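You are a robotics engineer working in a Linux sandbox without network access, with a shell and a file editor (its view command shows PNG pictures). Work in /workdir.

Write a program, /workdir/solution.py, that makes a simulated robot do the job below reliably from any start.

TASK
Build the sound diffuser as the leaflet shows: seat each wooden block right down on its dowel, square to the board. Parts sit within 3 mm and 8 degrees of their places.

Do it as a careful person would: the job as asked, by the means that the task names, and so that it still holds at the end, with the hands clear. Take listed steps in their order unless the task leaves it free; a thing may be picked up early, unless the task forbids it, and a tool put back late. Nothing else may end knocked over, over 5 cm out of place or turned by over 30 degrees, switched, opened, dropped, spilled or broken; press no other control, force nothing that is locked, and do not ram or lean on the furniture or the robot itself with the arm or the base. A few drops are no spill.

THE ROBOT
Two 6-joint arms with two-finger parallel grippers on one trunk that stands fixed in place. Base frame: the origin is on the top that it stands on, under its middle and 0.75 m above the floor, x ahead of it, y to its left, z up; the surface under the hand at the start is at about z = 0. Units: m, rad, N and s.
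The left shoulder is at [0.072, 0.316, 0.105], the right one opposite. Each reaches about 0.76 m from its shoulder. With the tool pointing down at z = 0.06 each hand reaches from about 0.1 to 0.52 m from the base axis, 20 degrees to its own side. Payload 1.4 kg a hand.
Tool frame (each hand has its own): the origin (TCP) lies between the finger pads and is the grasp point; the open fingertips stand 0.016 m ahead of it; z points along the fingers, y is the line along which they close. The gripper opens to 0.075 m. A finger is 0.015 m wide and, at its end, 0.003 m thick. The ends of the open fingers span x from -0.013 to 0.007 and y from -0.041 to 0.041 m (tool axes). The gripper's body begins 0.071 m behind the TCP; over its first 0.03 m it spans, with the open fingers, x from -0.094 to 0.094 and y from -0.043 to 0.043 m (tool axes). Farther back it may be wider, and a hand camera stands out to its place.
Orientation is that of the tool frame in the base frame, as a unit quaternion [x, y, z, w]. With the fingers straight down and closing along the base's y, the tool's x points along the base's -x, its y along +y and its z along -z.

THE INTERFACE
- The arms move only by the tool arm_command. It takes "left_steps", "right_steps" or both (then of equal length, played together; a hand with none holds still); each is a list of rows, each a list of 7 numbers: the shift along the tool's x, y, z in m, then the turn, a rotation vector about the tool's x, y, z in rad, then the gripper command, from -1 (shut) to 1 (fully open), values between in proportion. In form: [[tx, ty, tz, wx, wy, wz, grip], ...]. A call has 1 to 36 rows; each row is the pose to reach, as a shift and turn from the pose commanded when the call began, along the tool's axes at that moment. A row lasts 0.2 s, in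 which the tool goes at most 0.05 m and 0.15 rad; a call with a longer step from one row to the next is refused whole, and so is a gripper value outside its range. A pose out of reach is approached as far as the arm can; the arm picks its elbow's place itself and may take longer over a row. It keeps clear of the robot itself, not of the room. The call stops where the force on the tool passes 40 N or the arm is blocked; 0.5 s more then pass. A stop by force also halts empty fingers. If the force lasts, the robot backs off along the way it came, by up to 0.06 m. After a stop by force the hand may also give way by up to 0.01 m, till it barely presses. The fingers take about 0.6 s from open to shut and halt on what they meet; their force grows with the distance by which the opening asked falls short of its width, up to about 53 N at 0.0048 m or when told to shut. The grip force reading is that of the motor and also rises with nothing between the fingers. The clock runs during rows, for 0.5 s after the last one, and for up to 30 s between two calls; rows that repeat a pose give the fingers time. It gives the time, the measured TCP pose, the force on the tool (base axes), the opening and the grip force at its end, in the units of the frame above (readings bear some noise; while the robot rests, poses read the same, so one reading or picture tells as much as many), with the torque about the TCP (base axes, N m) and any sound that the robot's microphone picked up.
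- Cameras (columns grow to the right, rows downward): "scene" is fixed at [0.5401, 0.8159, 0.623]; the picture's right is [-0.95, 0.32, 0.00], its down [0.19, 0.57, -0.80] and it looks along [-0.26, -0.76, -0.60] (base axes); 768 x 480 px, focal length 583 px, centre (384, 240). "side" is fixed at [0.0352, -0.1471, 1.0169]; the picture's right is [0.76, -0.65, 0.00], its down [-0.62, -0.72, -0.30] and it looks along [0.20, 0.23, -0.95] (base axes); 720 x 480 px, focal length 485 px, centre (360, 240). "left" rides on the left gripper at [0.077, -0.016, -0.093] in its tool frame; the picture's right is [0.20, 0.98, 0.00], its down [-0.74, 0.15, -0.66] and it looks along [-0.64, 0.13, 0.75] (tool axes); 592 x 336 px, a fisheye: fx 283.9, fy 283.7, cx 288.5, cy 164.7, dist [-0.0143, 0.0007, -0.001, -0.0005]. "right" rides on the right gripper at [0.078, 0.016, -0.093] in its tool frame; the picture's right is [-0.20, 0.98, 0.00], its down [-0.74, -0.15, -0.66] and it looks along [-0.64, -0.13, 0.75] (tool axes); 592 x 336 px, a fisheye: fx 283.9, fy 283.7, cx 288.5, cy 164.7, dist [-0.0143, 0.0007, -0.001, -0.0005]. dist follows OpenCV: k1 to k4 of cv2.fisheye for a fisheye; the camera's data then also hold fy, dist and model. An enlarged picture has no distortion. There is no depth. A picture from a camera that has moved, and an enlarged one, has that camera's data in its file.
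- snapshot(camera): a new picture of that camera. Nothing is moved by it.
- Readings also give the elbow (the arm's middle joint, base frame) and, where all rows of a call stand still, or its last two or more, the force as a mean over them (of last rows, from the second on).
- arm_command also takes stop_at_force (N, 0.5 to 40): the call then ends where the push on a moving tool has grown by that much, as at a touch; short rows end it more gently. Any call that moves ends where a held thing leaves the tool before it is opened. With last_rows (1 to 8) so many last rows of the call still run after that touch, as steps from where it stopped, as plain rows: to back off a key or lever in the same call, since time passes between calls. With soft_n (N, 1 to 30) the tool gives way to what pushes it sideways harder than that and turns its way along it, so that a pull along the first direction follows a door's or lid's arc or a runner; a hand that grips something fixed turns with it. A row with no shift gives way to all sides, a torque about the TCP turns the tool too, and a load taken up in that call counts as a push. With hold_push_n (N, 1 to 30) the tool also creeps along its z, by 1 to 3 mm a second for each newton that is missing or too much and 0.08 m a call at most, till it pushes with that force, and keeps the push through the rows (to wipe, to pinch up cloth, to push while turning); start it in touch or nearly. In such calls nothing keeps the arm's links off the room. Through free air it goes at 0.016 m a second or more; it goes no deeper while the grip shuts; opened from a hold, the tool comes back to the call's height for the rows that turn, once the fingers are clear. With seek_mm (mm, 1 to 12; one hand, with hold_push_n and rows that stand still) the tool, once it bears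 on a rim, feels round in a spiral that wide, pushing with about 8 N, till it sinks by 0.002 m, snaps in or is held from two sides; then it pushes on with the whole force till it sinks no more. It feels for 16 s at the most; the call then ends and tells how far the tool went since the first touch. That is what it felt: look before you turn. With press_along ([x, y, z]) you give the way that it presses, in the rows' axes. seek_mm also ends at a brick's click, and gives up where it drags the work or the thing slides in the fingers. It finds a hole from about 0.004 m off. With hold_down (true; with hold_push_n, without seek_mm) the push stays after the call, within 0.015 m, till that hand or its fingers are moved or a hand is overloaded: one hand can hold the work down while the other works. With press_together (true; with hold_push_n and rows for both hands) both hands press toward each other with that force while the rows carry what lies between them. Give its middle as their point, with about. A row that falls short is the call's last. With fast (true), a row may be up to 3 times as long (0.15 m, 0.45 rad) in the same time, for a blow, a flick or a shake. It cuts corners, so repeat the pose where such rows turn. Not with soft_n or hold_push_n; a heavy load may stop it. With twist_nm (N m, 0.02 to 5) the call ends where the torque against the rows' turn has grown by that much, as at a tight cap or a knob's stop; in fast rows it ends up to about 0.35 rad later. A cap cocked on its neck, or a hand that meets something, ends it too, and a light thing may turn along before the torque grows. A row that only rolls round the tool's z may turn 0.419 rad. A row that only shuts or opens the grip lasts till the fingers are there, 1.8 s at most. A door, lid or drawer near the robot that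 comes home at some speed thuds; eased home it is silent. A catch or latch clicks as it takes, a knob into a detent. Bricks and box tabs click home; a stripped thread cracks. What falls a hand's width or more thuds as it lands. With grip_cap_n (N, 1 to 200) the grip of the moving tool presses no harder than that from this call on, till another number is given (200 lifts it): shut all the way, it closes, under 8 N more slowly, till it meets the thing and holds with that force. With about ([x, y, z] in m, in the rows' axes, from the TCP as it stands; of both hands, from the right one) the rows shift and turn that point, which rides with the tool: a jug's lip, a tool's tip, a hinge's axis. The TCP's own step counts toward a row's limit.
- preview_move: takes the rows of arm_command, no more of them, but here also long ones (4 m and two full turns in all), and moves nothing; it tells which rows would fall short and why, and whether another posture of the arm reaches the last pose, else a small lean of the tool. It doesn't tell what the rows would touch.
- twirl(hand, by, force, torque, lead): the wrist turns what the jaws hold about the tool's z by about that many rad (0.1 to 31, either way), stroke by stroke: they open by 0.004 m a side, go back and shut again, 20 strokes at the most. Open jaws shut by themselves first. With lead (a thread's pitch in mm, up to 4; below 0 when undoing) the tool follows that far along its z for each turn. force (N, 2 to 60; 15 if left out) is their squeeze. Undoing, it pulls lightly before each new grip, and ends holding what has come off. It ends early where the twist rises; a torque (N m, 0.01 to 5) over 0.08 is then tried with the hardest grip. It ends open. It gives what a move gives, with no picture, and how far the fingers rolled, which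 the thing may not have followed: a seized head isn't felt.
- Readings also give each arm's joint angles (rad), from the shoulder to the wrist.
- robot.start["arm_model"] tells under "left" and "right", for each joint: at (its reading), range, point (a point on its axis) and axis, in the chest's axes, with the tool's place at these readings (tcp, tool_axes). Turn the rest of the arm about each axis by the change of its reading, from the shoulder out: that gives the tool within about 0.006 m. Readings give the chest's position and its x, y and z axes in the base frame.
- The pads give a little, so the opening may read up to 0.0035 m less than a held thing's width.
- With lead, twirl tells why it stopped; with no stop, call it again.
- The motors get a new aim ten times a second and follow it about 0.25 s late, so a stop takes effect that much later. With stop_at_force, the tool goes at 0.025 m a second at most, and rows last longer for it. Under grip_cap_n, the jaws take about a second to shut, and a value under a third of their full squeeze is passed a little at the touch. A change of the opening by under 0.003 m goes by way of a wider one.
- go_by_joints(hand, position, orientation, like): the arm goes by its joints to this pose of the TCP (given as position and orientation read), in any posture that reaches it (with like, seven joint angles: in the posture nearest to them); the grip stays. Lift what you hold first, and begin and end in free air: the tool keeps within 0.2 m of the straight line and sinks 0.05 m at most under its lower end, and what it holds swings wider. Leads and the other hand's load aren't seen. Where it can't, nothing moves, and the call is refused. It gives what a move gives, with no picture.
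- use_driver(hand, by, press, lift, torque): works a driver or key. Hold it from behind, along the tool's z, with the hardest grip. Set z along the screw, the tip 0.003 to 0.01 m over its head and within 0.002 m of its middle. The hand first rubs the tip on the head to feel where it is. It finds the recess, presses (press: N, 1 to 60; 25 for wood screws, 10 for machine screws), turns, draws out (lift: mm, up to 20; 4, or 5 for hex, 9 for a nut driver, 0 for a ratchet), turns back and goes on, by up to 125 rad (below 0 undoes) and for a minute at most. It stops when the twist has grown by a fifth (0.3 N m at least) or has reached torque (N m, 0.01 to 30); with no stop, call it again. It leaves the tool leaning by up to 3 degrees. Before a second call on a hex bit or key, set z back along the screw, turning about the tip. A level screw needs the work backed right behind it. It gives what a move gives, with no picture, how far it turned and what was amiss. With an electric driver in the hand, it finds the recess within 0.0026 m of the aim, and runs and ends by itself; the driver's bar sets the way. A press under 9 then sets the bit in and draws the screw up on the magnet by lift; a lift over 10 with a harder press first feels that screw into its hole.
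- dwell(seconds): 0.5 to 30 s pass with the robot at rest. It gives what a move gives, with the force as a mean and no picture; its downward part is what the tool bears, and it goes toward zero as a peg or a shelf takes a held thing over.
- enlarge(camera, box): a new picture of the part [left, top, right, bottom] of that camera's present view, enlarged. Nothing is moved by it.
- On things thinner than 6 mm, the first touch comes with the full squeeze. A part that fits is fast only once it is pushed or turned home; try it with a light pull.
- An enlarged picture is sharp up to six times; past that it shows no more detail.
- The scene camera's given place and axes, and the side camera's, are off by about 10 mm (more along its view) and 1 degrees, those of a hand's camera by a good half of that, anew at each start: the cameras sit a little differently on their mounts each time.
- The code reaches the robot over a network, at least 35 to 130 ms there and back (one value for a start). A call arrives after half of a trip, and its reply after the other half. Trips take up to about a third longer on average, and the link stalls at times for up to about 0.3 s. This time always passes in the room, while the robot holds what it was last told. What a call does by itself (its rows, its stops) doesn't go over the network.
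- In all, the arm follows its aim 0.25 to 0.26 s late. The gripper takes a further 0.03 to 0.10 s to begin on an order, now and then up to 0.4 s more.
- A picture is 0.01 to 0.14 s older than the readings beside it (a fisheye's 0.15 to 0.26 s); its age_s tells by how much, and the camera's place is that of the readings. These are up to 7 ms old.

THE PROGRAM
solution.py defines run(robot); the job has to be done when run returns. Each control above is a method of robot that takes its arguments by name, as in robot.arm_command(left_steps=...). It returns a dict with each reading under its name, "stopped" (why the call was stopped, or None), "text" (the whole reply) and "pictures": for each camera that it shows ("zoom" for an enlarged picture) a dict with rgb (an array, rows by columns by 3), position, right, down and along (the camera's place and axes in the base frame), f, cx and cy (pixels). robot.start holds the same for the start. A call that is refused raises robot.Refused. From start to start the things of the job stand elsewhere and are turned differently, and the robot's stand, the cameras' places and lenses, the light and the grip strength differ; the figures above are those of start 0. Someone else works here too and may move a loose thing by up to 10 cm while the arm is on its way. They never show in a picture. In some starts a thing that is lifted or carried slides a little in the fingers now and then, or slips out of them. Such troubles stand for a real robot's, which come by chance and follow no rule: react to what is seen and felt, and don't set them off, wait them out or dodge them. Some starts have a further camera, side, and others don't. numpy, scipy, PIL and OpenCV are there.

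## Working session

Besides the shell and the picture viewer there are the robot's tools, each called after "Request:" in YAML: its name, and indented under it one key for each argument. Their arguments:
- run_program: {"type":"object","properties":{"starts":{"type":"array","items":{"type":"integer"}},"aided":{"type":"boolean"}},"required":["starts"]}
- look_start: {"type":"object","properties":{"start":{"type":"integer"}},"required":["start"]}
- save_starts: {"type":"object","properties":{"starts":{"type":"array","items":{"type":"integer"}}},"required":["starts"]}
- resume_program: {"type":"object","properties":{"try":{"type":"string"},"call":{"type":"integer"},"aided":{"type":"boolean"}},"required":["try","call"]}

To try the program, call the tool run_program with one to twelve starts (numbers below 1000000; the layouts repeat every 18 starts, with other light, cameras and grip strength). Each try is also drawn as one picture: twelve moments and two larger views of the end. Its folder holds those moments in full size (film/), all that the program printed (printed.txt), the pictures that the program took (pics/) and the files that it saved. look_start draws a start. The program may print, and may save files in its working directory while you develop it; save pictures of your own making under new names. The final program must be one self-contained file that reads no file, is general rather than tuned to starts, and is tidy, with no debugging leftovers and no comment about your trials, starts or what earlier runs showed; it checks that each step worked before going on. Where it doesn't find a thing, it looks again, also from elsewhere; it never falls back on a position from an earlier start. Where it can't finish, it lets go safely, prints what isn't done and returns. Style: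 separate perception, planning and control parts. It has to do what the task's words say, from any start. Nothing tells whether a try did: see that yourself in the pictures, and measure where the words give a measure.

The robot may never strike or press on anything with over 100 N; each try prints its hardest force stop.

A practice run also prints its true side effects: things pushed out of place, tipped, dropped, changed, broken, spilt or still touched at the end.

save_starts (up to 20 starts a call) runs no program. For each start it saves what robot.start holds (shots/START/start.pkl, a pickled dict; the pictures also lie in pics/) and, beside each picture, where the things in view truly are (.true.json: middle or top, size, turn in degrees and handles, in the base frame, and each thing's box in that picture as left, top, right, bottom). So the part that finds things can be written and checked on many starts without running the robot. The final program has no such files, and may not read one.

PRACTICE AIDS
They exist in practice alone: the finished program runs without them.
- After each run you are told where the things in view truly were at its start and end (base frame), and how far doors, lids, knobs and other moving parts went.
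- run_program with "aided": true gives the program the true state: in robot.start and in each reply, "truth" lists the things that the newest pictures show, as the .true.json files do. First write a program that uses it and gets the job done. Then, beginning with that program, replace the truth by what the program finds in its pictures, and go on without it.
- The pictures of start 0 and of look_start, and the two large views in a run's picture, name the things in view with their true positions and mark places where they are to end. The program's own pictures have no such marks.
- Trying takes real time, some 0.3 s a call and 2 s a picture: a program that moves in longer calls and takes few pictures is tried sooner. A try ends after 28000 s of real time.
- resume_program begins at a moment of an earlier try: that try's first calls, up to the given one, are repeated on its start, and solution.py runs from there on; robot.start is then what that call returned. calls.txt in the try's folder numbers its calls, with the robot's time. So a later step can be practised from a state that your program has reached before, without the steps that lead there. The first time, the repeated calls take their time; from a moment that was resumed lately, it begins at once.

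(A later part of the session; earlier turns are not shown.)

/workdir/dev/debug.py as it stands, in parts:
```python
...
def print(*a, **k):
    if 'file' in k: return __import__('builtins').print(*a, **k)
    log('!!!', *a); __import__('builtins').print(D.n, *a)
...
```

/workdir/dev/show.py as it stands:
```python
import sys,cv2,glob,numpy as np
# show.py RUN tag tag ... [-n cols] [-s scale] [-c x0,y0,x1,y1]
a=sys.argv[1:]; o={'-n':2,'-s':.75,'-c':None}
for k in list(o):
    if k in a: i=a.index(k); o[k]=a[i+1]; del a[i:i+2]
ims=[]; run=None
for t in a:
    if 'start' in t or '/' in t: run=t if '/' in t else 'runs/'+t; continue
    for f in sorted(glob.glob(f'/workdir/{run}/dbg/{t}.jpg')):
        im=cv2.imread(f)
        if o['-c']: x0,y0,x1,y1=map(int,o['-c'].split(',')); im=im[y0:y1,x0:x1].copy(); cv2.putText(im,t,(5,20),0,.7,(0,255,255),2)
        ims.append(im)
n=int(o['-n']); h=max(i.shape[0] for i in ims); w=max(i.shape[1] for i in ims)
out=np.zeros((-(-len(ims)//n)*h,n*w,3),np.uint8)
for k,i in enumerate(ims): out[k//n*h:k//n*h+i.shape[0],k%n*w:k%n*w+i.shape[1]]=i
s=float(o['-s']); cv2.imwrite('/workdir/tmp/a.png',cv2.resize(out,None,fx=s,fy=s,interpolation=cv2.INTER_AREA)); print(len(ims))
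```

View /workdir/runs/013_start32/film.png

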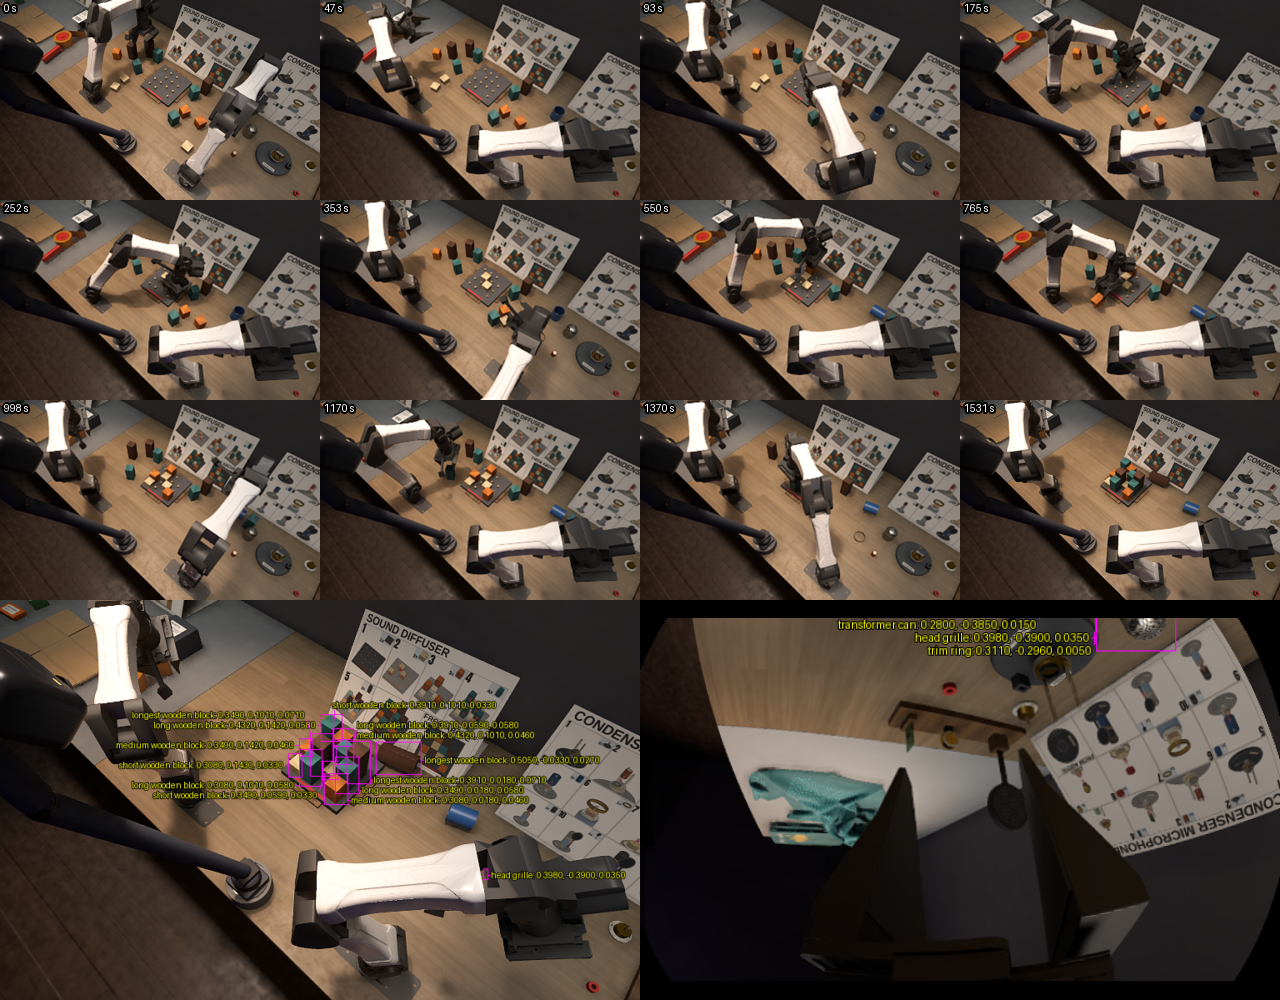

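```bash
cd /workdir && for n in 30 23 24; do echo == $n; grep -v "   load\|look . ok\|truth\|way up.*[0-9] $\|--- seat\|^\[[0-9]* [0-9]*s\] END\|SEATED\|injected\|mount\|TAKE.*to ([0-9], [0-9]) strain 0.[0-4]" runs/013_start$n/log.txt | sed 's/np.float64//g; s/array//; s/  */ /g' | cut -c1-200; done
```

```text
== 30
[58 119s] board [369. 84.9 0. ] yaw 0.02 blocks 13 missing [] fixed ['side', 'scene']
[58 119s] === TAKE left short [191. 329.4 0. ] [-0. -0. 27.1] tilt 10 to (1, 1) strain 0.6 heading 0
[99 218s] find_fallen short 5 views 4s (([ 133.7, -123.8, 15. ]), [-0.0, 0.0, -1.0], 'rests', True, [-0.0, (-0.27), (-0.02), (0.56), (0.36)], [0.0, -1.0, 0.0, -0.68, -0.53])
[99 218s] way up short 1.00 FLIPPED
[138 294s] @@@ DROPPED short from [303. 146.3 80.2] tilt -16
[141 296s] === TAKE left short [200.7 138.3 0. ] [ 0. 0. 21.8] tilt 10 to (3, 0) strain 1.6 heading 0
[147 309s] way up short 1.00 FLIPPED
[156 328s] === TAKE left short [205.8 138.3 30. ] [-0. -0. 21.8] tilt 142 FALLEN z [-0.0, -0.0, -1.0] goal z [0.87, -0.5, 0.0] to [120. 110.] strain 5.7 heading 150
[168 349s] preview left hand would fall short: row 29, 30 (row 29: the arm would meet the robot's body; short by 0.005 m and 0.0 rad; no clear posture reaches the last pose from here; it does with the
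[169 349s] preview left hand would fall short: row 29, 30 (row 29: the arm would meet the robot's body; short by 0.012 m and 0.0 rad; no clear posture reaches the last pose from here; it does with the
[170 349s] preview left hand would fall short: row 29, 30 (row 29: the arm would meet the robot's body; short by 0.013 m and 0.087 rad; no clear posture reaches the last pose from here; it does with t
[171 349s] preview left hand would fall short: row 30 (row 30: the arm would meet the robot's body; short by 0.009 m and 0.227 rad; no clear posture reaches the last pose from here; it does with the t
[171 349s] !!! there is no free way for the left arm
[184 376s] === TAKE left short [161.1 132.4 20. ] [57.3 -0.5 18.2] tilt 75 FALLEN z [1.0, -0.01, 0.0] goal z [-1.0, 0.0, 0.0] to [220. -90.] strain 2.0 heading 180
[208 427s] === TAKE left short [234.3 -90.3 20. ] [-57.3 0.2 -25.4] tilt 45 FALLEN z [-1.0, 0.0, 0.0] goal z [0.0, 0.0, 1.0] to [ 280. -130.] strain 0.0 heading -180
[293 566s] @@@ DROPPED medium from [340.4 284. 169.2] tilt 1
[323 616s] === TAKE left long [350.9 228.8 -0. ] [ 0. -0. -26.1] tilt 18 to [240. 410.] strain 0.0 heading 0
[381 711s] @@@ DROPPED long from [402.8 211.4 118.5] tilt 16
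[396 747s] find_fallen long 5 views 3s (([369.8, 205.2, 43.3]), [0.05, 0.58, -0.81], 'rests', False, [(0.54), (0.01), (0.63), (0.27), (0.32)], [-0.94, -1.0, -0.54, 0.0, 0.0])
[396 747s] way up long 0.94 FLIPPED
[396 747s] === TAKE left long [371.9 228.5 10.8] [ -3. -33.3 -4.9] tilt 60 FALLEN z [-0.05, -0.58, 0.81] goal z [0.0, 0.0, 1.0] to [360. 270.] strain 0.0 heading -30
[441 839s] === TAKE right medium@(2, 0) [-0.1 -0.2 0.1] [ 0.2 0. -5.1] tilt 52 FALLEN z [0.0, 0.0, 1.0] goal z [0.0, 0.0, 1.0] to [240. -90.] strain 0.0 heading 30
[507 961s] @@@ DROPPED long from [388.3 48.2 149.6] tilt -15
[520 985s] find_fallen short 5 views 6s None
[520 985s] find_fallen long 5 views 3s (([396.1, 55. , 60.9]), [-0.1, -0.58, -0.81], 'rests', np.False_, [(0.06), (-0.05), (0.66), (0.61), (0.36)], [0.0, 0.0, -0.5, -0.54, 0.0])
[520 985s] way up long 0.50 FLIPPED
[520 985s] === TAKE left long@(1, 3) [ 2.5 9.1 10.7] [ 5.5 33.5 -10.6] tilt 15 FALLEN z [0.1, 0.58, 0.81] goal z [0.0, 0.0, 1.0] to [320. -90.] strain 0.0 heading -60
[616 1156s] @@@ DROPPED long from [339.1 -17.4 229.3] tilt 15
[629 1180s] find_fallen long 5 views 2s (([369.3, -84.9, 20. ]), [0.55, -0.83, -0.0], 'rests', True, [-0.0, -0.0, (0.7), (0.58), (0.54)], [0.0, 0.0, 0.0, 0.0, 0.0])
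[629 1180s] find_fallen longest 5 views 6s None
[629 1180s] === TAKE right long [347.1 -51.6 20. ] [ 31.7 -47.7 33.6] tilt 90 FALLEN z [0.55, -0.83, -0.0] goal z [-0.87, -0.5, 0.0] to [180. -50.] strain 9.6 heading 30
[636 1206s] cmd r 5 [ 1.7 0.2 26.5 -0.1 0.1 0.2] {'stop_at_force': 15} F [-3.2 -2.3 -0.5] w 58.2 stopped in row 4 (right hand): the force on the tool changed by as much as was asked; the commanded pos
[636 1206s] !!! the right hand met something beside the long block
[637 1207s] === TAKE right long [347.2 -52.2 20. ] [ 31.5 -47.9 33.4] tilt 90 FALLEN z [0.55, -0.84, -0.0] goal z [-0.5, 0.87, 0.0] to [ 300. -110.] strain 6.6 heading -60
[643 1216s] cmd r 5 [ 0.9 -0.7 28.7 -0.1 -0.1 -0.1] {'stop_at_force': 15} F [2.6 2.3 1.9] w 58.2 stopped in row 4 (right hand): the force on the tool changed by as much as was asked; the commanded pos
[643 1216s] !!! the right hand met something beside the long block
[644 1218s] === TAKE right long [346.9 -52. 20. ] [ 31.6 -47.8 33.5] tilt 90 FALLEN z [0.55, -0.83, -0.0] goal z [-0.5, 0.87, 0.0] to [ 300. -110.] strain 9.6 heading -60
[650 1227s] cmd r 5 [ 1.6 -0.6 28.3 0.1 0.1 0. ] {'stop_at_force': 15} F [-2.9 -3.3 0.6] w 58.2 stopped in row 4 (right hand): the force on the tool changed by as much as was asked; the commanded pose
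[650 1227s] !!! the right hand met something beside the long block
[651 1229s] === TAKE right long [347. -52.1 20. ] [ 31.5 -47.8 33.4] tilt 90 FALLEN z [0.55, -0.83, -0.0] goal z [-0.5, 0.87, 0.0] to [ 300. -110.] strain 12.5 heading -60
[657 1238s] cmd r 5 [ 0.7 -0.5 27.9 0.1 -0.1 -0. ] {'stop_at_force': 15} F [-4.1 -3.6 0.5] w 58.2 stopped in row 4 (right hand): the force on the tool changed by as much as was asked; the commanded po
[657 1238s] !!! the right hand met something beside the long block
[658 1240s] === TAKE right long [347. -52.1 20. ] [ 31.5 -47.8 33.4] tilt 90 FALLEN z [0.55, -0.83, -0.0] goal z [-0.5, 0.87, 0.0] to [ 300. -110.] strain 15.6 heading -60
[664 1249s] cmd r 5 [ 1.1 0. 30.2 -0.3 0.1 -0.1] {'stop_at_force': 15} F [-3.6 -3.5 0.4] w 58.2 stopped in row 4 (right hand): the force on the tool changed by as much as was asked; the commanded pose
[664 1249s] !!! the right hand met something beside the long block
[665 1250s] === TAKE right long [346.9 -52.1 20. ] [ 31.6 -47.8 33.5] tilt 90 FALLEN z [0.55, -0.83, -0.0] goal z [-0.5, 0.87, 0.0] to [ 300. -110.] strain 18.6 heading -60
[671 1260s] cmd r 5 [ 1.7 0. 29.6 -0.1 0.1 0.1] {'stop_at_force': 15} F [-0.6 -1.7 1. ] w 58.2 stopped in row 4 (right hand): the force on the tool changed by as much as was asked; the commanded pose 
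[671 1260s] !!! the right hand met something beside the long block
[672 1262s] === TAKE right long [346.9 -52. 20. ] [ 31.6 -47.8 33.5] tilt 90 FALLEN z [0.55, -0.83, -0.0] goal z [-0.5, 0.87, 0.0] to [ 300. -110.] strain 21.6 heading -60
[678 1271s] cmd r 5 [ 1.5 -1.1 28.3 0. 0. 0.2] {'stop_at_force': 15} F [-4.5 -4.5 -1.4] w 58.2 stopped in row 4 (right hand): the force on the tool changed by as much as was asked; the commanded pose 
[678 1271s] !!! the right hand met something beside the long block
[679 1272s] === TAKE right long [347. -52.1 20. ] [ 31.5 -47.8 33.4] tilt 90 FALLEN z [0.55, -0.83, -0.0] goal z [-0.5, 0.87, 0.0] to [ 300. -110.] strain 24.6 heading -60
[685 1282s] cmd r 5 [ 1.6 -0.8 28.1 0.2 0.1 0.2] {'stop_at_force': 15} F [-3.5 -2.7 1.5] w 58.2 stopped in row 4 (right hand): the force on the tool changed by as much as was asked; the commanded pose
[685 1282s] !!! the right hand met something beside the long block
[686 1284s] === TAKE right long [346.9 -52.2 20. ] [ 31.5 -47.9 33.3] tilt 90 FALLEN z [0.55, -0.84, -0.0] goal z [-0.5, 0.87, 0.0] to [ 300. -110.] strain 27.6 heading -60
[692 1293s] cmd r 5 [ 0.1 -1.3 30. 0.1 -0.3 -0.1] {'stop_at_force': 15} F [-2.4 -3.1 1. ] w 58.0 stopped in row 4 (right hand): the force on the tool changed by as much as was asked; the commanded pos
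[692 1293s] !!! the right hand met something beside the long block
[693 1295s] === TAKE right longest [428.4 -85.6 0. ] [ 0. 0. -24.6] tilt 18 to [ 320. -310.] strain 0.0 heading 0
[725 1345s] look r UNLOCATED moved [ 0.1 -0.1 -0.1 -0.1 -0. 0. ] lost:['longest']
[725 1345s] find_fallen longest 4 views 3s None
[734 1366s] look l UNLOCATED moved [-0. -0.1 0. -0. -0. 0. ] lost:['longest']
[738 1378s] find_fallen longest 6 views 5s None
[755 1421s] find_fallen longest 5 views 2s (([ 313. , -384.9, 20. ]), [0.3, 0.95, 0.0], 'rests', True, [(0.43), (-0.04), (-0.08), (0.29), -0.0], [0.0, 0.0, 0.0, 0.0, 0.0])
[755 1421s] === TAKE right long [347. -51.7 20. ] [ 31.5 -47.8 33.4] tilt 60 FALLEN z [0.55, -0.83, -0.0] goal z [0.0, 0.0, 1.0] to [300. -90.] strain 0.1 heading -0
[764 1438s] look r UNLOCATED moved [-0. 0. 0. 0. 0. 0.] long [345.6 -52.6 20.2] [ 32. -47.5 34. ] 
[775 1459s] === TAKE left long@(2, 3) [ 1. 0.2 -0.1] [-0.4 0.2 6.2] tilt 38 FALLEN z [-0.01, 0.0, 1.0] goal z [0.0, 0.0, 1.0] to [400. -90.] strain 0.0 heading -0
[799 1503s] === TAKE right longest [ 297.7 -437.1 20. ] [16.4 54.9 35.5] tilt 60 FALLEN z [0.29, 0.96, 0.0] goal z [0.0, 0.0, 1.0] to [ 280. -270.] strain 0.0 heading -30
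[813 1534s] look r UNLOCATED moved [-0. 0. 0.1 -0. -0. -0. ] longest [ 296.7 -434.2 20.3] [ 16.2 55. -44. ] 
[825 1555s] cmd r 6 [ 7.3 -0.5 2.8 -0.1 0.8 -0.3] {'stop_at_force': 15} F [-1.3 -1.3 2.3] w 39.6 stopped in row 6 (right hand): the force on the tool changed by as much as was asked; the commanded pos
[825 1555s] !!! the longest block met something over the table
[896 1676s] === TAKE left longest [569.5 291. 0. ] [-0. -0. 39.7] tilt 34 to (0, 2) strain 0.5 heading 0
[922 1722s] === TAKE right longest [ 303. -210.9 -0. ] [ -0. -0. -30.] tilt 26 to (1, 3) strain 0.5 heading 0
[929 1738s] way up longest 0.53 FLIPPED
[929 1738s] === TAKE right longest [ 303.6 -209.4 105. ] [ -0. -0. -29.8] tilt 135 FALLEN z [-0.0, -0.0, -1.0] goal z [0.0, 1.0, 0.0] to [ 220. -110.] strain 2.0 heading 90
[939 1759s] look r UNLOCATED moved [-0. -0. 0. -0. -0. 0.] longest [ 302.9 -209.5 105.2] [ 0.1 -0.1 -30. ] 
[952 1785s] === TAKE left longest [ 220.9 -160.4 20. ] [ 0.6 57.3 -0.6] tilt 45 FALLEN z [0.01, 1.0, 0.0] goal z [0.0, 0.0, 1.0] to [180. -30.] strain 0.2 heading 60
[970 1828s] look l UNLOCATED moved [ 0.1 -0. -0.3 0. 0.1 -0. ] longest [182.6 -30. 25.2] [ -0.7 -0.2 -29.7] 
[977 1838s] === TAKE left longest [397.6 395.3 0. ] [ -0. 0. -39.4] tilt 26 to (1, 3) strain 0.5 heading 0
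[987 1851s] look l UNLOCATED moved [ 0. -0. -0. -0. 0. -0.] longest [398. 394.8 0.1] [ -0.2 0.2 -39.4] 
[1013 1892s] look l UNLOCATED moved [-0. -0. -0. 0. -0. -0.] longest [176.9 -34.2 0.1] [ -0.2 0.1 -30.3] 
[1029 1919s] cmd l 13 [12.2 -1.7 38.2 0.2 0. 0.1] {'stop_at_force': 15} F [-3.8 2.1 -1.5] w 39.4 stopped in row 12 (left hand): the force on the tool changed by as much as was asked; the commanded pos
[1047 1947s] !!! All thirteen blocks are seated.
[1047 1947s] real time 1827 cpu 361
== 23
[58 121s] board [378.4 80.2 0. ] yaw 0.42 blocks 13 missing [] fixed ['side', 'scene']
[108 236s] === TAKE left short [170.3 314.6 0. ] [ 0. 0. -17.4] tilt 20 to (3, 0) strain 3.9 heading -90
[116 251s] === TAKE left short [202.2 263.8 -0. ] [ 0. 0. -23.1] tilt 18 to (3, 0) strain 0.5 heading 0
[130 272s] @@@ DROPPED short from [232.5 231.8 66.6] tilt 11
[198 376s] @@@ DROPPED medium from [368. 158.3 195.8] tilt 14
[213 412s] find_fallen medium 5 views 7s None
[239 476s] find_fallen medium 5 views 3s (([386.9, 240.7, 19.9]), [-0.07, 1.0, 0.03], 'rests', False, [(0.08), (-0.23), (0.63), (0.38), (0.28)], [0.0, 0.67, 0.0, 0.0, 0.0])
[268 530s] === TAKE left longest [440.8 340.7 0. ] [ 0. 0. -3.6] tilt 18 to [260. 350.] strain 0.0 heading 45
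[290 570s] === TAKE left long [341.7 220.8 0. ] [ 0. 0. 17.3] tilt 18 to [220. 250.] strain 0.0 heading 45
[309 601s] === TAKE left medium [387.4 213.2 19.7] [-2.9 57.2 2.9] tilt 45 FALLEN z [-0.06, 1.0, 0.01] goal z [0.0, 0.0, 1.0] to [200. 130.] strain 0.0 heading 180
[371 712s] @@@ DROPPED long from [442.4 158.7 216. ] tilt 15
[386 749s] find_fallen long 5 views 3s (([484.4, 191.7, 50.6]), [-0.26, -0.32, -0.91], 'rests', np.False_, [-0.0, (-0.14), (0.5), (0.47), (0.4)], [0.0, -0.59, 0.0, 0.0, -0.47])
[386 749s] way up long 0.59 FLIPPED
[438 834s] !!! the long block does not go onto its dowel
[463 877s] @@@ DROPPED long from [329.7 168.7 181.5] tilt -6
[475 896s] find_fallen long 5 views 2s (([312.1, 260.7, 20. ]), [-0.34, -0.94, 0.0], 'rests', True, [-0.0, (-0.13), (0.7), (0.65), (0.39)], [0.0, 0.0, 0.0, 0.0, 0.0])
[475 896s] === TAKE left long [325.7 298.3 20. ] [-19.9 -53.7 -34.5] tilt 60 FALLEN z [-0.34, -0.94, 0.0] goal z [0.0, 0.0, 1.0] to [200. 130.] strain 0.0 heading 180
[478 909s] way up long 0.71 FLIPPED
[478 909s] === TAKE left long [298.1 222.2 20. ] [ 20.1 53.6 -22.8] tilt 82 FALLEN z [0.34, 0.94, 0.0] goal z [0.5, 0.87, 0.0] to [180. 130.] strain 2.0 heading -120
[498 950s] === TAKE left long [160.4 94.7 20. ] [ 28.8 49.5 -42.4] tilt 60 FALLEN z [0.5, 0.87, -0.0] goal z [0.0, 0.0, 1.0] to [140. 10.] strain 0.0 heading -60
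[585 1117s] @@@ DROPPED long from [273.8 79.5 130.7] tilt -6
[625 1198s] === TAKE left longest [502.7 244.6 0. ] [ 0. 0. -21.] tilt 30 to [340. 290.] strain 5.4 heading -135
[663 1289s] find_fallen long 5 views 3s (([514. , 163.6, 31.7]), [0.95, 0.01, 0.32], 'rests', np.False_, [(0.68), (-0.08), (0.7), (0.56), (0.5)], [0.0, 0.0, 0.0, 0.0, 0.0])
[663 1289s] find_fallen longest 5 views 7s None
[663 1289s] === TAKE left long [476.1 163.3 19. ] [54.3 -0.1 -1.3] tilt 97 FALLEN z [0.95, 0.01, 0.32] goal z [0.5, -0.87, 0.0] to [180. 90.] strain 3.0 heading -60
[683 1335s] way up long 0.47 FLIPPED
[690 1351s] look l UNLOCATED moved [-0.3 -0.2 0.2 -0.1 -0.2 -0.1] lost:['longest']
[696 1361s] === TAKE left long [200.4 54.9 20. ] [-28.6 49.7 19.4] tilt 82 FALLEN z [-0.5, 0.86, -0.0] goal z [0.5, 0.87, 0.0] to [180. 50.] strain 2.0 heading -120
[716 1394s] === TAKE left long [160. 15.1 20. ] [29. 49.4 35.9] tilt 60 FALLEN z [0.5, 0.87, -0.0] goal z [0.0, 0.0, 1.0] to [200. 150.] strain 0.0 heading 180
[727 1411s] preview left hand would fall short: row 30 (row 30: the arm would meet the robot's body; short by 0.011 m and 0.0 rad; no clear posture reaches the last pose from here; it does with the to
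[728 1411s] preview left hand would fall short: row 30 (row 30: the arm would meet the robot's body; short by 0.012 m and 0.0 rad; no clear posture reaches the last pose from here; it does with the to
[729 1411s] preview left hand would fall short: row 30 (row 30: the arm would meet the robot's body; short by 0.014 m and 0.052 rad; no clear posture reaches the last pose from here; it does with the 
[730 1411s] preview left hand would fall short: row 30 (row 30: the arm would meet the robot's body; short by 0.008 m and 0.0 rad; no clear posture reaches the last pose from here; it does with the to
[730 1411s] !!! there is no free way for the left arm
[733 1413s] preview left hand would fall short: row 30 (row 30: the arm would meet the robot's body; short by 0.003 m and 0.0 rad; no clear posture reaches the last pose from here; it does with the to
[744 1431s] !!! the long block met something over the table
[758 1459s] way up long 0.46 FLIPPED
[758 1459s] === TAKE left long [118.9 66.1 80. ] [ -0. -0. -29.6] tilt 120 FALLEN z [-0.0, -0.0, -1.0] goal z [-0.5, -0.87, 0.0] to [180. 110.] strain 2.0 heading 60
[781 1506s] === TAKE right long [200.7 143.5 20. ] [-28.7 -49.6 -30.1] tilt 52 FALLEN z [-0.5, -0.87, 0.0] goal z [0.0, 0.0, 1.0] to [200. -10.] strain 0.0 heading -60
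[858 1644s] === TAKE right longest [472.1 -68.2 0. ] [ 0. 0. 12.7] tilt 26 to (1, 3) strain 0.5 heading 0
[923 1752s] !!! All thirteen blocks are seated.
[923 1752s] real time 1677 cpu 349
== 24
[55 115s] board [367.3 76. 0. ] yaw 0.21 blocks 13 missing [] fixed ['scene', 'side']
[129 281s] @@@ DROPPED short from [303.8 140.7 80.8] tilt -8
[143 307s] find_fallen short 5 views 3s (([270.2, 131.5, 32.9]), [0.0, -0.0, -1.0], 'rests', np.False_, [(0.4), -0.0, (0.5), (0.59), (0.4)], [0.0, 0.0, -0.64, -0.61, -0.66])
[143 307s] way up short 0.64 FLIPPED
[143 307s] === TAKE left short [270.2 131.4 17.9] [ -0.1 0.2 -26.8] tilt 0 FALLEN z [-0.0, 0.0, 1.0] goal z [0.0, 0.0, 1.0] to [120. -30.] strain 0.1 heading -90
[225 442s] @@@ DROPPED medium from [274.7 290.7 174.5] tilt 0
[295 568s] @@@ DROPPED long from [430.6 153.2 131. ] tilt 15
[309 595s] find_fallen long 5 views 3s (([441. , 204.6, 47.4]), [-0.01, -0.62, -0.78], 'rests', np.False_, [(0.38), -0.0, (0.58), (0.29), (0.55)], [0.0, 0.0, 0.0, 0.0, -0.47])
[309 595s] way up long 0.47 FLIPPED
[352 702s] find_fallen long 5 views 3s (([398.7, 241. , 43.1]), [0.15, -0.13, -0.98], 'rests', False, [(0.55), (0.6), (0.35), (0.34), (0.67)], [-0.8, -0.85, 0.0, -0.6, -0.64])
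[352 702s] way up long 0.80 FLIPPED
[352 702s] === TAKE left long [404.8 235.7 3.9] [ -8.8 7.6 -41.3] tilt 0 FALLEN z [-0.15, 0.13, 0.98] goal z [0.0, 0.0, 1.0] to [180. 130.] strain 0.0 heading 0
[372 746s] === TAKE left long [440.5 178.9 16.5] [ 0.8 36.2 16.2] tilt 45 FALLEN z [0.01, 0.63, 0.77] goal z [0.0, 0.0, 1.0] to [180. 30.] strain 0.0 heading -120
[389 786s] find_fallen long 5 views 2s (([427.9, 252.8, 20. ]), [0.39, -0.92, 0.0], 'rests', True, [(0.53), (0.27), (0.4), (0.47), (0.16)], [0.0, 0.0, 0.0, 0.0, 0.0])
[425 854s] @@@ DROPPED long from [363. 15. 238.3] tilt -3
[437 876s] find_fallen long 5 views 3s (([430.2, 23.1, 45.7]), [-0.98, 0.05, 0.2], 'rests', np.False_, [(0.56), (0.44), (0.7), (0.42), (0.35)], [0.0, 0.0, 0.0, 0.0, 0.0])
[437 876s] === TAKE right long [469.3 21.3 37.6] [-56. 2.8 -2.8] tilt 60 FALLEN z [-0.98, 0.05, 0.2] goal z [0.0, 0.0, 1.0] to [ 340. -170.] strain 0.1 heading -90
[462 933s] way up long 0.79 FLIPPED
[462 933s] === TAKE right long [ 341.3 -169.9 80. ] [-0. 0. -0.2] tilt 120 FALLEN z [-0.0, 0.0, -1.0] goal z [-0.5, 0.87, 0.0] to [ 300. -130.] strain 2.0 heading 120
[484 974s] === TAKE left long [ 318.6 -163.9 20. ] [-28.4 49.8 29.7] tilt 52 FALLEN z [-0.5, 0.87, -0.0] goal z [0.0, 0.0, 1.0] to [180. -10.] strain 0.0 heading 60
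[533 1079s] === TAKE left longest [409.1 350.6 0. ] [ 0. 0. -1.7] tilt 18 to [260. 270.] strain 0.0 heading 45
[540 1092s] way up long 0.42 FLIPPED
[553 1110s] === TAKE left long [443.1 215.8 20. ] [-22.3 52.8 22.9] tilt 45 FALLEN z [-0.39, 0.92, 0.0] goal z [0.0, 0.0, 1.0] to [180. 130.] strain 0.0 heading -0
[614 1216s] @@@ DROPPED longest from [455.8 76. 224.5] tilt 17
[630 1250s] find_fallen longest 5 views 3s (([491.2, -0.7, 25.5]), [0.01, -0.99, -0.11], 'rests', np.False_, [(0.44), (0.69), (0.51), (0.6), (0.41)], [0.0, 0.0, 0.0, 0.0, 0.0])
[630 1250s] === TAKE left longest [490.6 51.5 31.4] [ 0.4 -56.9 -4.7] tilt 127 FALLEN z [0.01, -0.99, -0.11] goal z [-0.0, -1.0, 0.0] to [ 260. -130.] strain 8.0 heading -90
[652 1292s] === TAKE right longest [260.4 -79. 20. ] [ -0.1 -57.3 -3.7] tilt 45 FALLEN z [0.0, -1.0, 0.0] goal z [0.0, 0.0, 1.0] to [220. -90.] strain 0.0 heading 0
[703 1384s] === TAKE right longest [449.2 -96.5 0. ] [ 0. 0. -10.2] tilt 26 to (1, 3) strain 0.5 heading 90
[787 1524s] !!! All thirteen blocks are seated.
[787 1524s] real time 1496 cpu 296
```

```bash
cd /workdir && python3 - <<'E'
import pickle,numpy as np
np.set_printoptions(precision=3,suppress=True,linewidth=200)
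for run in ('013_start32','013_start30','013_start23','013_start24'):
  s,rec=pickle.load(open(f'runs/{run}/rec.pkl','rb'))
  for n,(nm,k,r) in enumerate(rec,1):
    if nm=='arm_command' and 'reach' in r['text']:
        h='left' if 'left_steps' in k else 'right'
        print(run,n,{a:b for a,b in k.items() if 'steps' not in a},len(k[h+'_steps']),np.array(k[h+'_steps'][-1]),r[h+'_joint angles'],[l for l in r['text'].split('\n') if 'reach' in l])
s,rec=pickle.load(open('runs/013_start32/rec.pkl','rb'))
print(s['arm_model']['left']['range'])
for n in (423,424,428): r=rec[n-1][2]; print(n,r['left_position'],r['left_orientation'],r['left_joint angles'],r['stopped'])
E
sed -n '/^\[8[0-9] /p;/^\[12[0-8] /p' runs/013_start32/log.txt | cut -c1-150;  python3 dev/show.py 013_start32 '42[0-3]' 013_start30 635 f629_2 f629_3  -n 2 -s .6
```

```text
013_start32 89 {'stop_at_force': 15} 5 [0.001 0.001 0.027 0.004 0.005 0.007 0.547] [1.328, 0.867, 0.0, 0.967, 0.703, 1.276, -0.387] ['right hand out of reach, approached as far as the arm can: row 3 (row 3: the arm would meet the other arm; short by 0.011 m and 0.0 rad)']
013_start32 127 {'stop_at_force': 15} 5 [-0.001 -0.003  0.027 -0.008 -0.004 -0.005  0.547] [1.381, 0.771, 0.0, 1.101, 0.757, 1.506, -0.271] ['left hand out of reach, approached as far as the arm can: row 3 (row 3: the arm would meet the other arm; short by 0.006 m and 0.0 rad)']
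013_start32 717 {'fast': True} 10 [ 0.004 -0.012  0.006  0.007  0.26  -0.002 -1.   ] [0.627, 0.648, 0.0, 0.433, 1.508, 1.782, 0.529] ['left hand out of reach, approached as far as the arm can: row 4 (row 4: joint 4 at its end (1 is at the shoulder); short by 0.005 m and 0.087 rad)']
013_start30 616 {'fast': True} 10 [-0.047  0.029 -0.007 -0.054  0.178 -0.256 -1.   ] [0.777, 0.447, 0.0, 0.826, 1.532, 1.431, -0.539] ['right hand out of reach, approached as far as the arm can: row 4 (row 4: joint 4 at its end (1 is at the shoulder); short by 0.011 m and 0.052 rad)']
013_start23 738 {} 4 [-0.019 -0.002  0.01   0.002  0.009 -0.003 -1.   ] [2.072, -0.394, 0.0, 2.752, 0.733, 2.618, -1.62] ["left hand out of reach, approached as far as the arm can: row 1 (row 1: the arm would meet the robot's body; short by 0.008 m and 0.0 rad)"]
013_start23 739 {} 4 [-0.017 -0.001  0.009  0.002  0.009 -0.003 -1.   ] [2.073, -0.384, 0.0, 2.763, 0.714, 2.621, -1.614] ["left hand out of reach, approached as far as the arm can: row 1 (row 1: the arm would meet the robot's body; short by 0.008 m and 0.0 rad)"]
013_start23 740 {} 4 [-0.015 -0.001  0.007  0.002  0.005  0.    -1.   ] [2.073, -0.384, 0.0, 2.763, 0.712, 2.621, -1.614] ["left hand out of reach, approached as far as the arm can: row 1 (row 1: the arm would meet the robot's body; short by 0.009 m and 0.0 rad)"]
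013_start23 741 {} 4 [-0.015 -0.001  0.007  0.004  0.005 -0.    -1.   ] [2.073, -0.384, 0.0, 2.763, 0.712, 2.621, -1.614] ["left hand out of reach, approached as far as the arm can: row 1 (row 1: the arm would meet the robot's body; short by 0.009 m and 0.0 rad)"]
013_start23 742 {} 4 [-0.015 -0.001  0.007  0.004  0.005 -0.    -1.   ] [2.073, -0.384, 0.0, 2.763, 0.712, 2.621, -1.614] ["left hand out of reach, approached as far as the arm can: row 1 (row 1: the arm would meet the robot's body; short by 0.008 m and 0.0 rad)"]
013_start23 743 {} 4 [-0.015 -0.001  0.007  0.004  0.005 -0.    -1.   ] [2.073, -0.384, 0.0, 2.763, 0.712, 2.621, -1.614] ["left hand out of reach, approached as far as the arm can: row 1 (row 1: the arm would meet the robot's body; short by 0.008 m and 0.0 rad)"]
013_start23 744 {'stop_at_force': 15} 14 [-0.02  -0.001  0.01   0.004  0.005 -0.    -1.   ] [2.073, -0.384, 0.0, 2.763, 0.712, 2.621, -1.614] ["left hand out of reach, approached as far as the arm can: row 2 (row 2: the arm would meet the robot's body; short by 0.004 m and 0.0 rad)"]
013_start23 745 {} 6 [ 0.022  0.    -0.012 -0.     0.    -0.    -1.   ] [2.072, -0.391, 0.0, 2.759, 0.717, 2.621, -1.62] ["left hand out of reach, approached as far as the arm can: row 1 (row 1: the arm would meet the robot's body; short by 0.004 m and 0.0 rad)"]
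013_start24 614 {'fast': True} 10 [-0.004 -0.058 -0.034  0.041  0.219 -0.05  -1.   ] [0.52, 0.691, 0.0, 0.463, 1.534, 1.717, 0.428] ['left hand out of reach, approached as far as the arm can: row 3 (row 3: joint 4 at its end (1 is at the shoulder); short by 0.012 m and 0.035 rad)']
[[-2.58309, 3.01942], [-1.53589, 2.05949], [0.0, 0.0], [0.03491, 3.05433], [-1.53589, 1.53589], [0.03491, 3.10669], [-2.05949, 2.05949]]
423 [0.0957, 0.1449, 0.0717] [0.919, -0.05, 0.391, 0.02] [2.257, -0.026, 0.0, 2.471, 1.215, 2.218, -0.815] None
424 [0.0952, 0.1441, 0.0733] [0.917, -0.054, 0.395, 0.013] [2.255, -0.016, 0.0, 2.459, 1.229, 2.217, -0.824] stopped in row 3 (left hand): the force on the tool passed its limit at 54 N (the readings are from after the stop) (hand on the robot's body); the commanded pose is now the measured one
428 [0.0948, 0.1433, 0.0734] [0.918, -0.057, 0.391, 0.016] [2.255, -0.024, 0.0, 2.461, 1.225, 2.217, -0.831] stopped in row 4 (left hand): the force on the tool passed its limit at 42 N (the readings are from after the stop) (hand on the robot's body); the commanded pose is now the measured one
[86 201s] look r ok moved [ 4.5 -0.3 -1.8 -0.7 -0.3 -0.2]  
[88 203s] look r ok moved [ 0.2 -0.1 -0.2  0.   0.  -0. ]  
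[89 205s] !!! the right hand met something beside the short block
[120 261s] look l ok moved [ 0.8  1.   0.2  0.1 -0.   0.1]  
[120 261s] --- SEATED short@(2, 2) [ 0.2 -0.   0.2] [-0.   0.1 -0.1]
[120 261s] === TAKE left short [ 163.8 -211.     0. ] [ 0.   0.  -1.5] tilt 26  to (3, 0) strain 0.4 heading -0
[124 268s] look l ok moved [-1.6  0.8 -0.3  0.2  0.1 -0. ]  
[126 270s] look l ok moved [ 0.5  0.2 -0.  -0.  -0.   0. ]  
[127 272s] !!! the left hand met something beside the short block
[128 274s] === TAKE right short [ 163.8 -211.9   -0. ] [-0.  -0.  -0.9] tilt 10  to (3, 0) strain 1.4 heading 180
4
```

View /workdir/tmp/a.png

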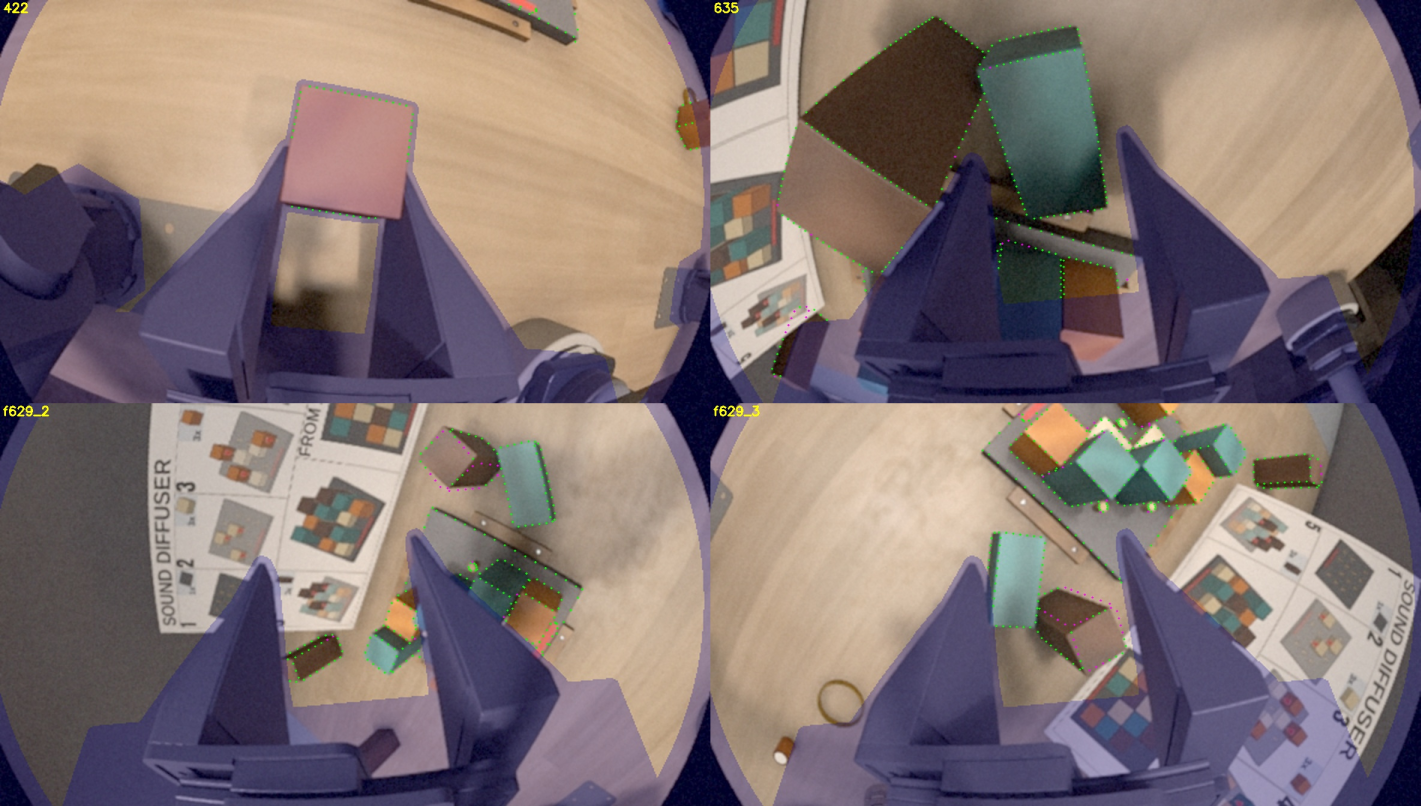

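```bash
cd /workdir && wc -l parts/*.py dev/*.py && cat parts/00_head.py parts/10_geometry.py
```

```text
    37 parts/00_head.py
   125 parts/10_geometry.py
   339 parts/20_edges.py
   149 parts/25_arm_model.py
   377 parts/30_finding.py
   166 parts/35_room.py
   173 parts/40_planning.py
   191 parts/45_choosing.py
   154 parts/50_control.py
   442 parts/60_job.py
   145 dev/debug.py
    56 dev/kin.py
    30 dev/lib.py
    25 dev/loadset.py
    27 dev/replay.py
    16 dev/show.py
  2452 total
"""Builds the sound diffuser of the leaflet: thirteen wooden blocks, each seated on its dowel.

The parts of this file, in order: what is known beforehand, geometry, perception, planning,
control and the job itself. Lengths are in metres and poses are 4 x 4 matrices. The "room" frame
is the base frame as the cameras see it, tied to the board.
"""
import itertools

import cv2
import numpy as np
from scipy import ndimage
from scipy.linalg import block_diag
from scipy.sparse.csgraph import dijkstra
from scipy.spatial.transform import Rotation

# ======================================================================================
# The kit and the robot
# ======================================================================================

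WIDTH = 0.040
LENGTHS = {"short": 0.030, "medium": 0.055, "long": 0.080, "longest": 0.105}  # the leaflet's order
PLAN = (("long", "medium", "longest", None),  # the leaflet's view from above, red strip at the bottom
        (None, "short", "long", "longest"),
        ("medium", "longest", "short", "long"),
        ("short", "long", None, "medium"))
PITCH = 0.0416
BOARD_SIDE, BOARD_TOP = 0.196, 0.018
DOWEL_RADIUS, DOWEL_TOP, DOWEL_CHAMFER = 0.0048, 0.0337, 0.0012
STRIP = (-0.0953, -0.0868, -0.0503, 0.0503)  # x from, to, y from, to on the board
BEVEL = 0.0006
CELLS = {(i, j): np.array([(1.5 - i) * PITCH, (1.5 - j) * PITCH])
         for i in range(4) for j in range(4) if PLAN[i][j]}

SIDES = {"left": 1.0, "right": -1.0}
FULL_OPENING = 0.075
TIP = 0.016  # how far the fingertips stand ahead of the TCP



# ======================================================================================
# Geometry. Most of these take one pose or an array of poses.
# ======================================================================================

UP = np.array([0.0, 0.0, 1.0])


def turn(vector):
    return Rotation.from_rotvec(np.array(vector, float)).as_matrix()


def turn_of(matrix):
    return Rotation.from_matrix(np.array(matrix[..., :3, :3])).as_rotvec()


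def transposed(matrix):
    return np.swapaxes(matrix, -1, -2)


def frame(rotation=np.eye(3), position=(0, 0, 0)):
    pose = np.zeros(np.broadcast_shapes(np.shape(rotation)[:-2], np.shape(position)[:-1]) + (4, 4))
    pose[..., :3, :3], pose[..., :3, 3], pose[..., 3, 3] = rotation, position, 1
    return pose


def frame_of(axes, position):
    """A pose from three axes that are given to a few digits only."""
    u, _, v = np.linalg.svd(np.column_stack(axes))
    return frame(u @ v, position)


def upright(position, yaw=0.0):
    return frame(turn(UP * yaw), position)


def inverse(pose):
    back = transposed(pose[..., :3, :3])
    return frame(back, -(back @ pose[..., :3, 3:])[..., 0])


def carry(pose, points):
    """Points given in a frame, expressed in that frame's parent."""
    origin = pose[:3, 3] if pose.ndim == 2 else pose[:, None, :3, 3]
    return np.asarray(points) @ transposed(pose[..., :3, :3]) + origin


def nudged(pose, twist):
    """The pose shifted, and turned about its own origin, along the parent's axes."""
    return frame(turn(twist[..., 3:]) @ pose[..., :3, :3], pose[..., :3, 3] + twist[..., :3])


def shifted(pose, shift):
    return frame(pose[..., :3, :3], pose[..., :3, 3] + shift)


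def twist_between(start, end):
    rotation = end[..., :3, :3] @ transposed(start[..., :3, :3])
    return np.concatenate([end[..., :3, 3] - start[..., :3, 3], turn_of(rotation)], -1)


def between(start, end, shares):
    """Poses along the straight way from one pose to another."""
    return nudged(start, np.outer(shares, twist_between(start, end)))


def lever(offset):
    """What a twist about one point of a body comes to about a point this far from it."""
    matrix = np.eye(6)
    matrix[:3, 3:] = np.cross(np.eye(3), offset).T
    return matrix


def doubt(shift, angle):
    """The covariance of a pose from spreads in metres and degrees, each one number or one an axis."""
    return np.diag(np.r_[np.ones(3) * shift, np.radians(np.ones(3) * angle)] ** 2)


def unit(vectors):
    return vectors / np.maximum(np.linalg.norm(vectors, axis=-1, keepdims=True), 1e-12)


def norm(vector):
    return float(np.linalg.norm(vector))


def yaw_of(pose):
    return float(np.arctan2(pose[1, 0], pose[0, 0]))


def lean_of(pose):
    return float(np.arccos(np.clip(pose[2, 2], -1, 1)))


def off_square(angle):
    """An angle's distance from the nearest quarter turn."""
    return (angle + np.pi / 4) % (np.pi / 2) - np.pi / 4


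def box_distance(pose, half, points):
    """How far points lie outside a box; negative inside."""
    beyond = np.abs((points - pose[:3, 3]) @ pose[:3, :3]) - half
    return np.linalg.norm(np.maximum(beyond, 0), axis=-1) + np.minimum(beyond.max(-1), 0)


def box_skin(half):
    """Points on a box's edges and faces."""
    counts = [int(np.ceil(size / 0.0101)) + 1 for size in half]
    points = np.array(list(itertools.product(*[np.linspace(-1, 1, count) for count in counts])))
    return points[np.abs(points).max(1) > 0.999] * half


def box_corners(half):
    return np.array(list(itertools.product((-1, 1), repeat=3))) * half


def behind_box(pose, half, eye, points):
    """Which points the box hides from the eye."""
    start = (eye - pose[:3, 3]) @ pose[:3, :3]
    rays = (points - eye) @ pose[:3, :3]
    rays = np.where(np.abs(rays) < 1e-9, 1e-9, rays)
    near, far = (-half - start) / rays, (half - start) / rays
    enter, leave = np.minimum(near, far).max(-1), np.maximum(near, far).min(-1)
    return (enter < leave) & (enter < 1) & (leave > 0)
```

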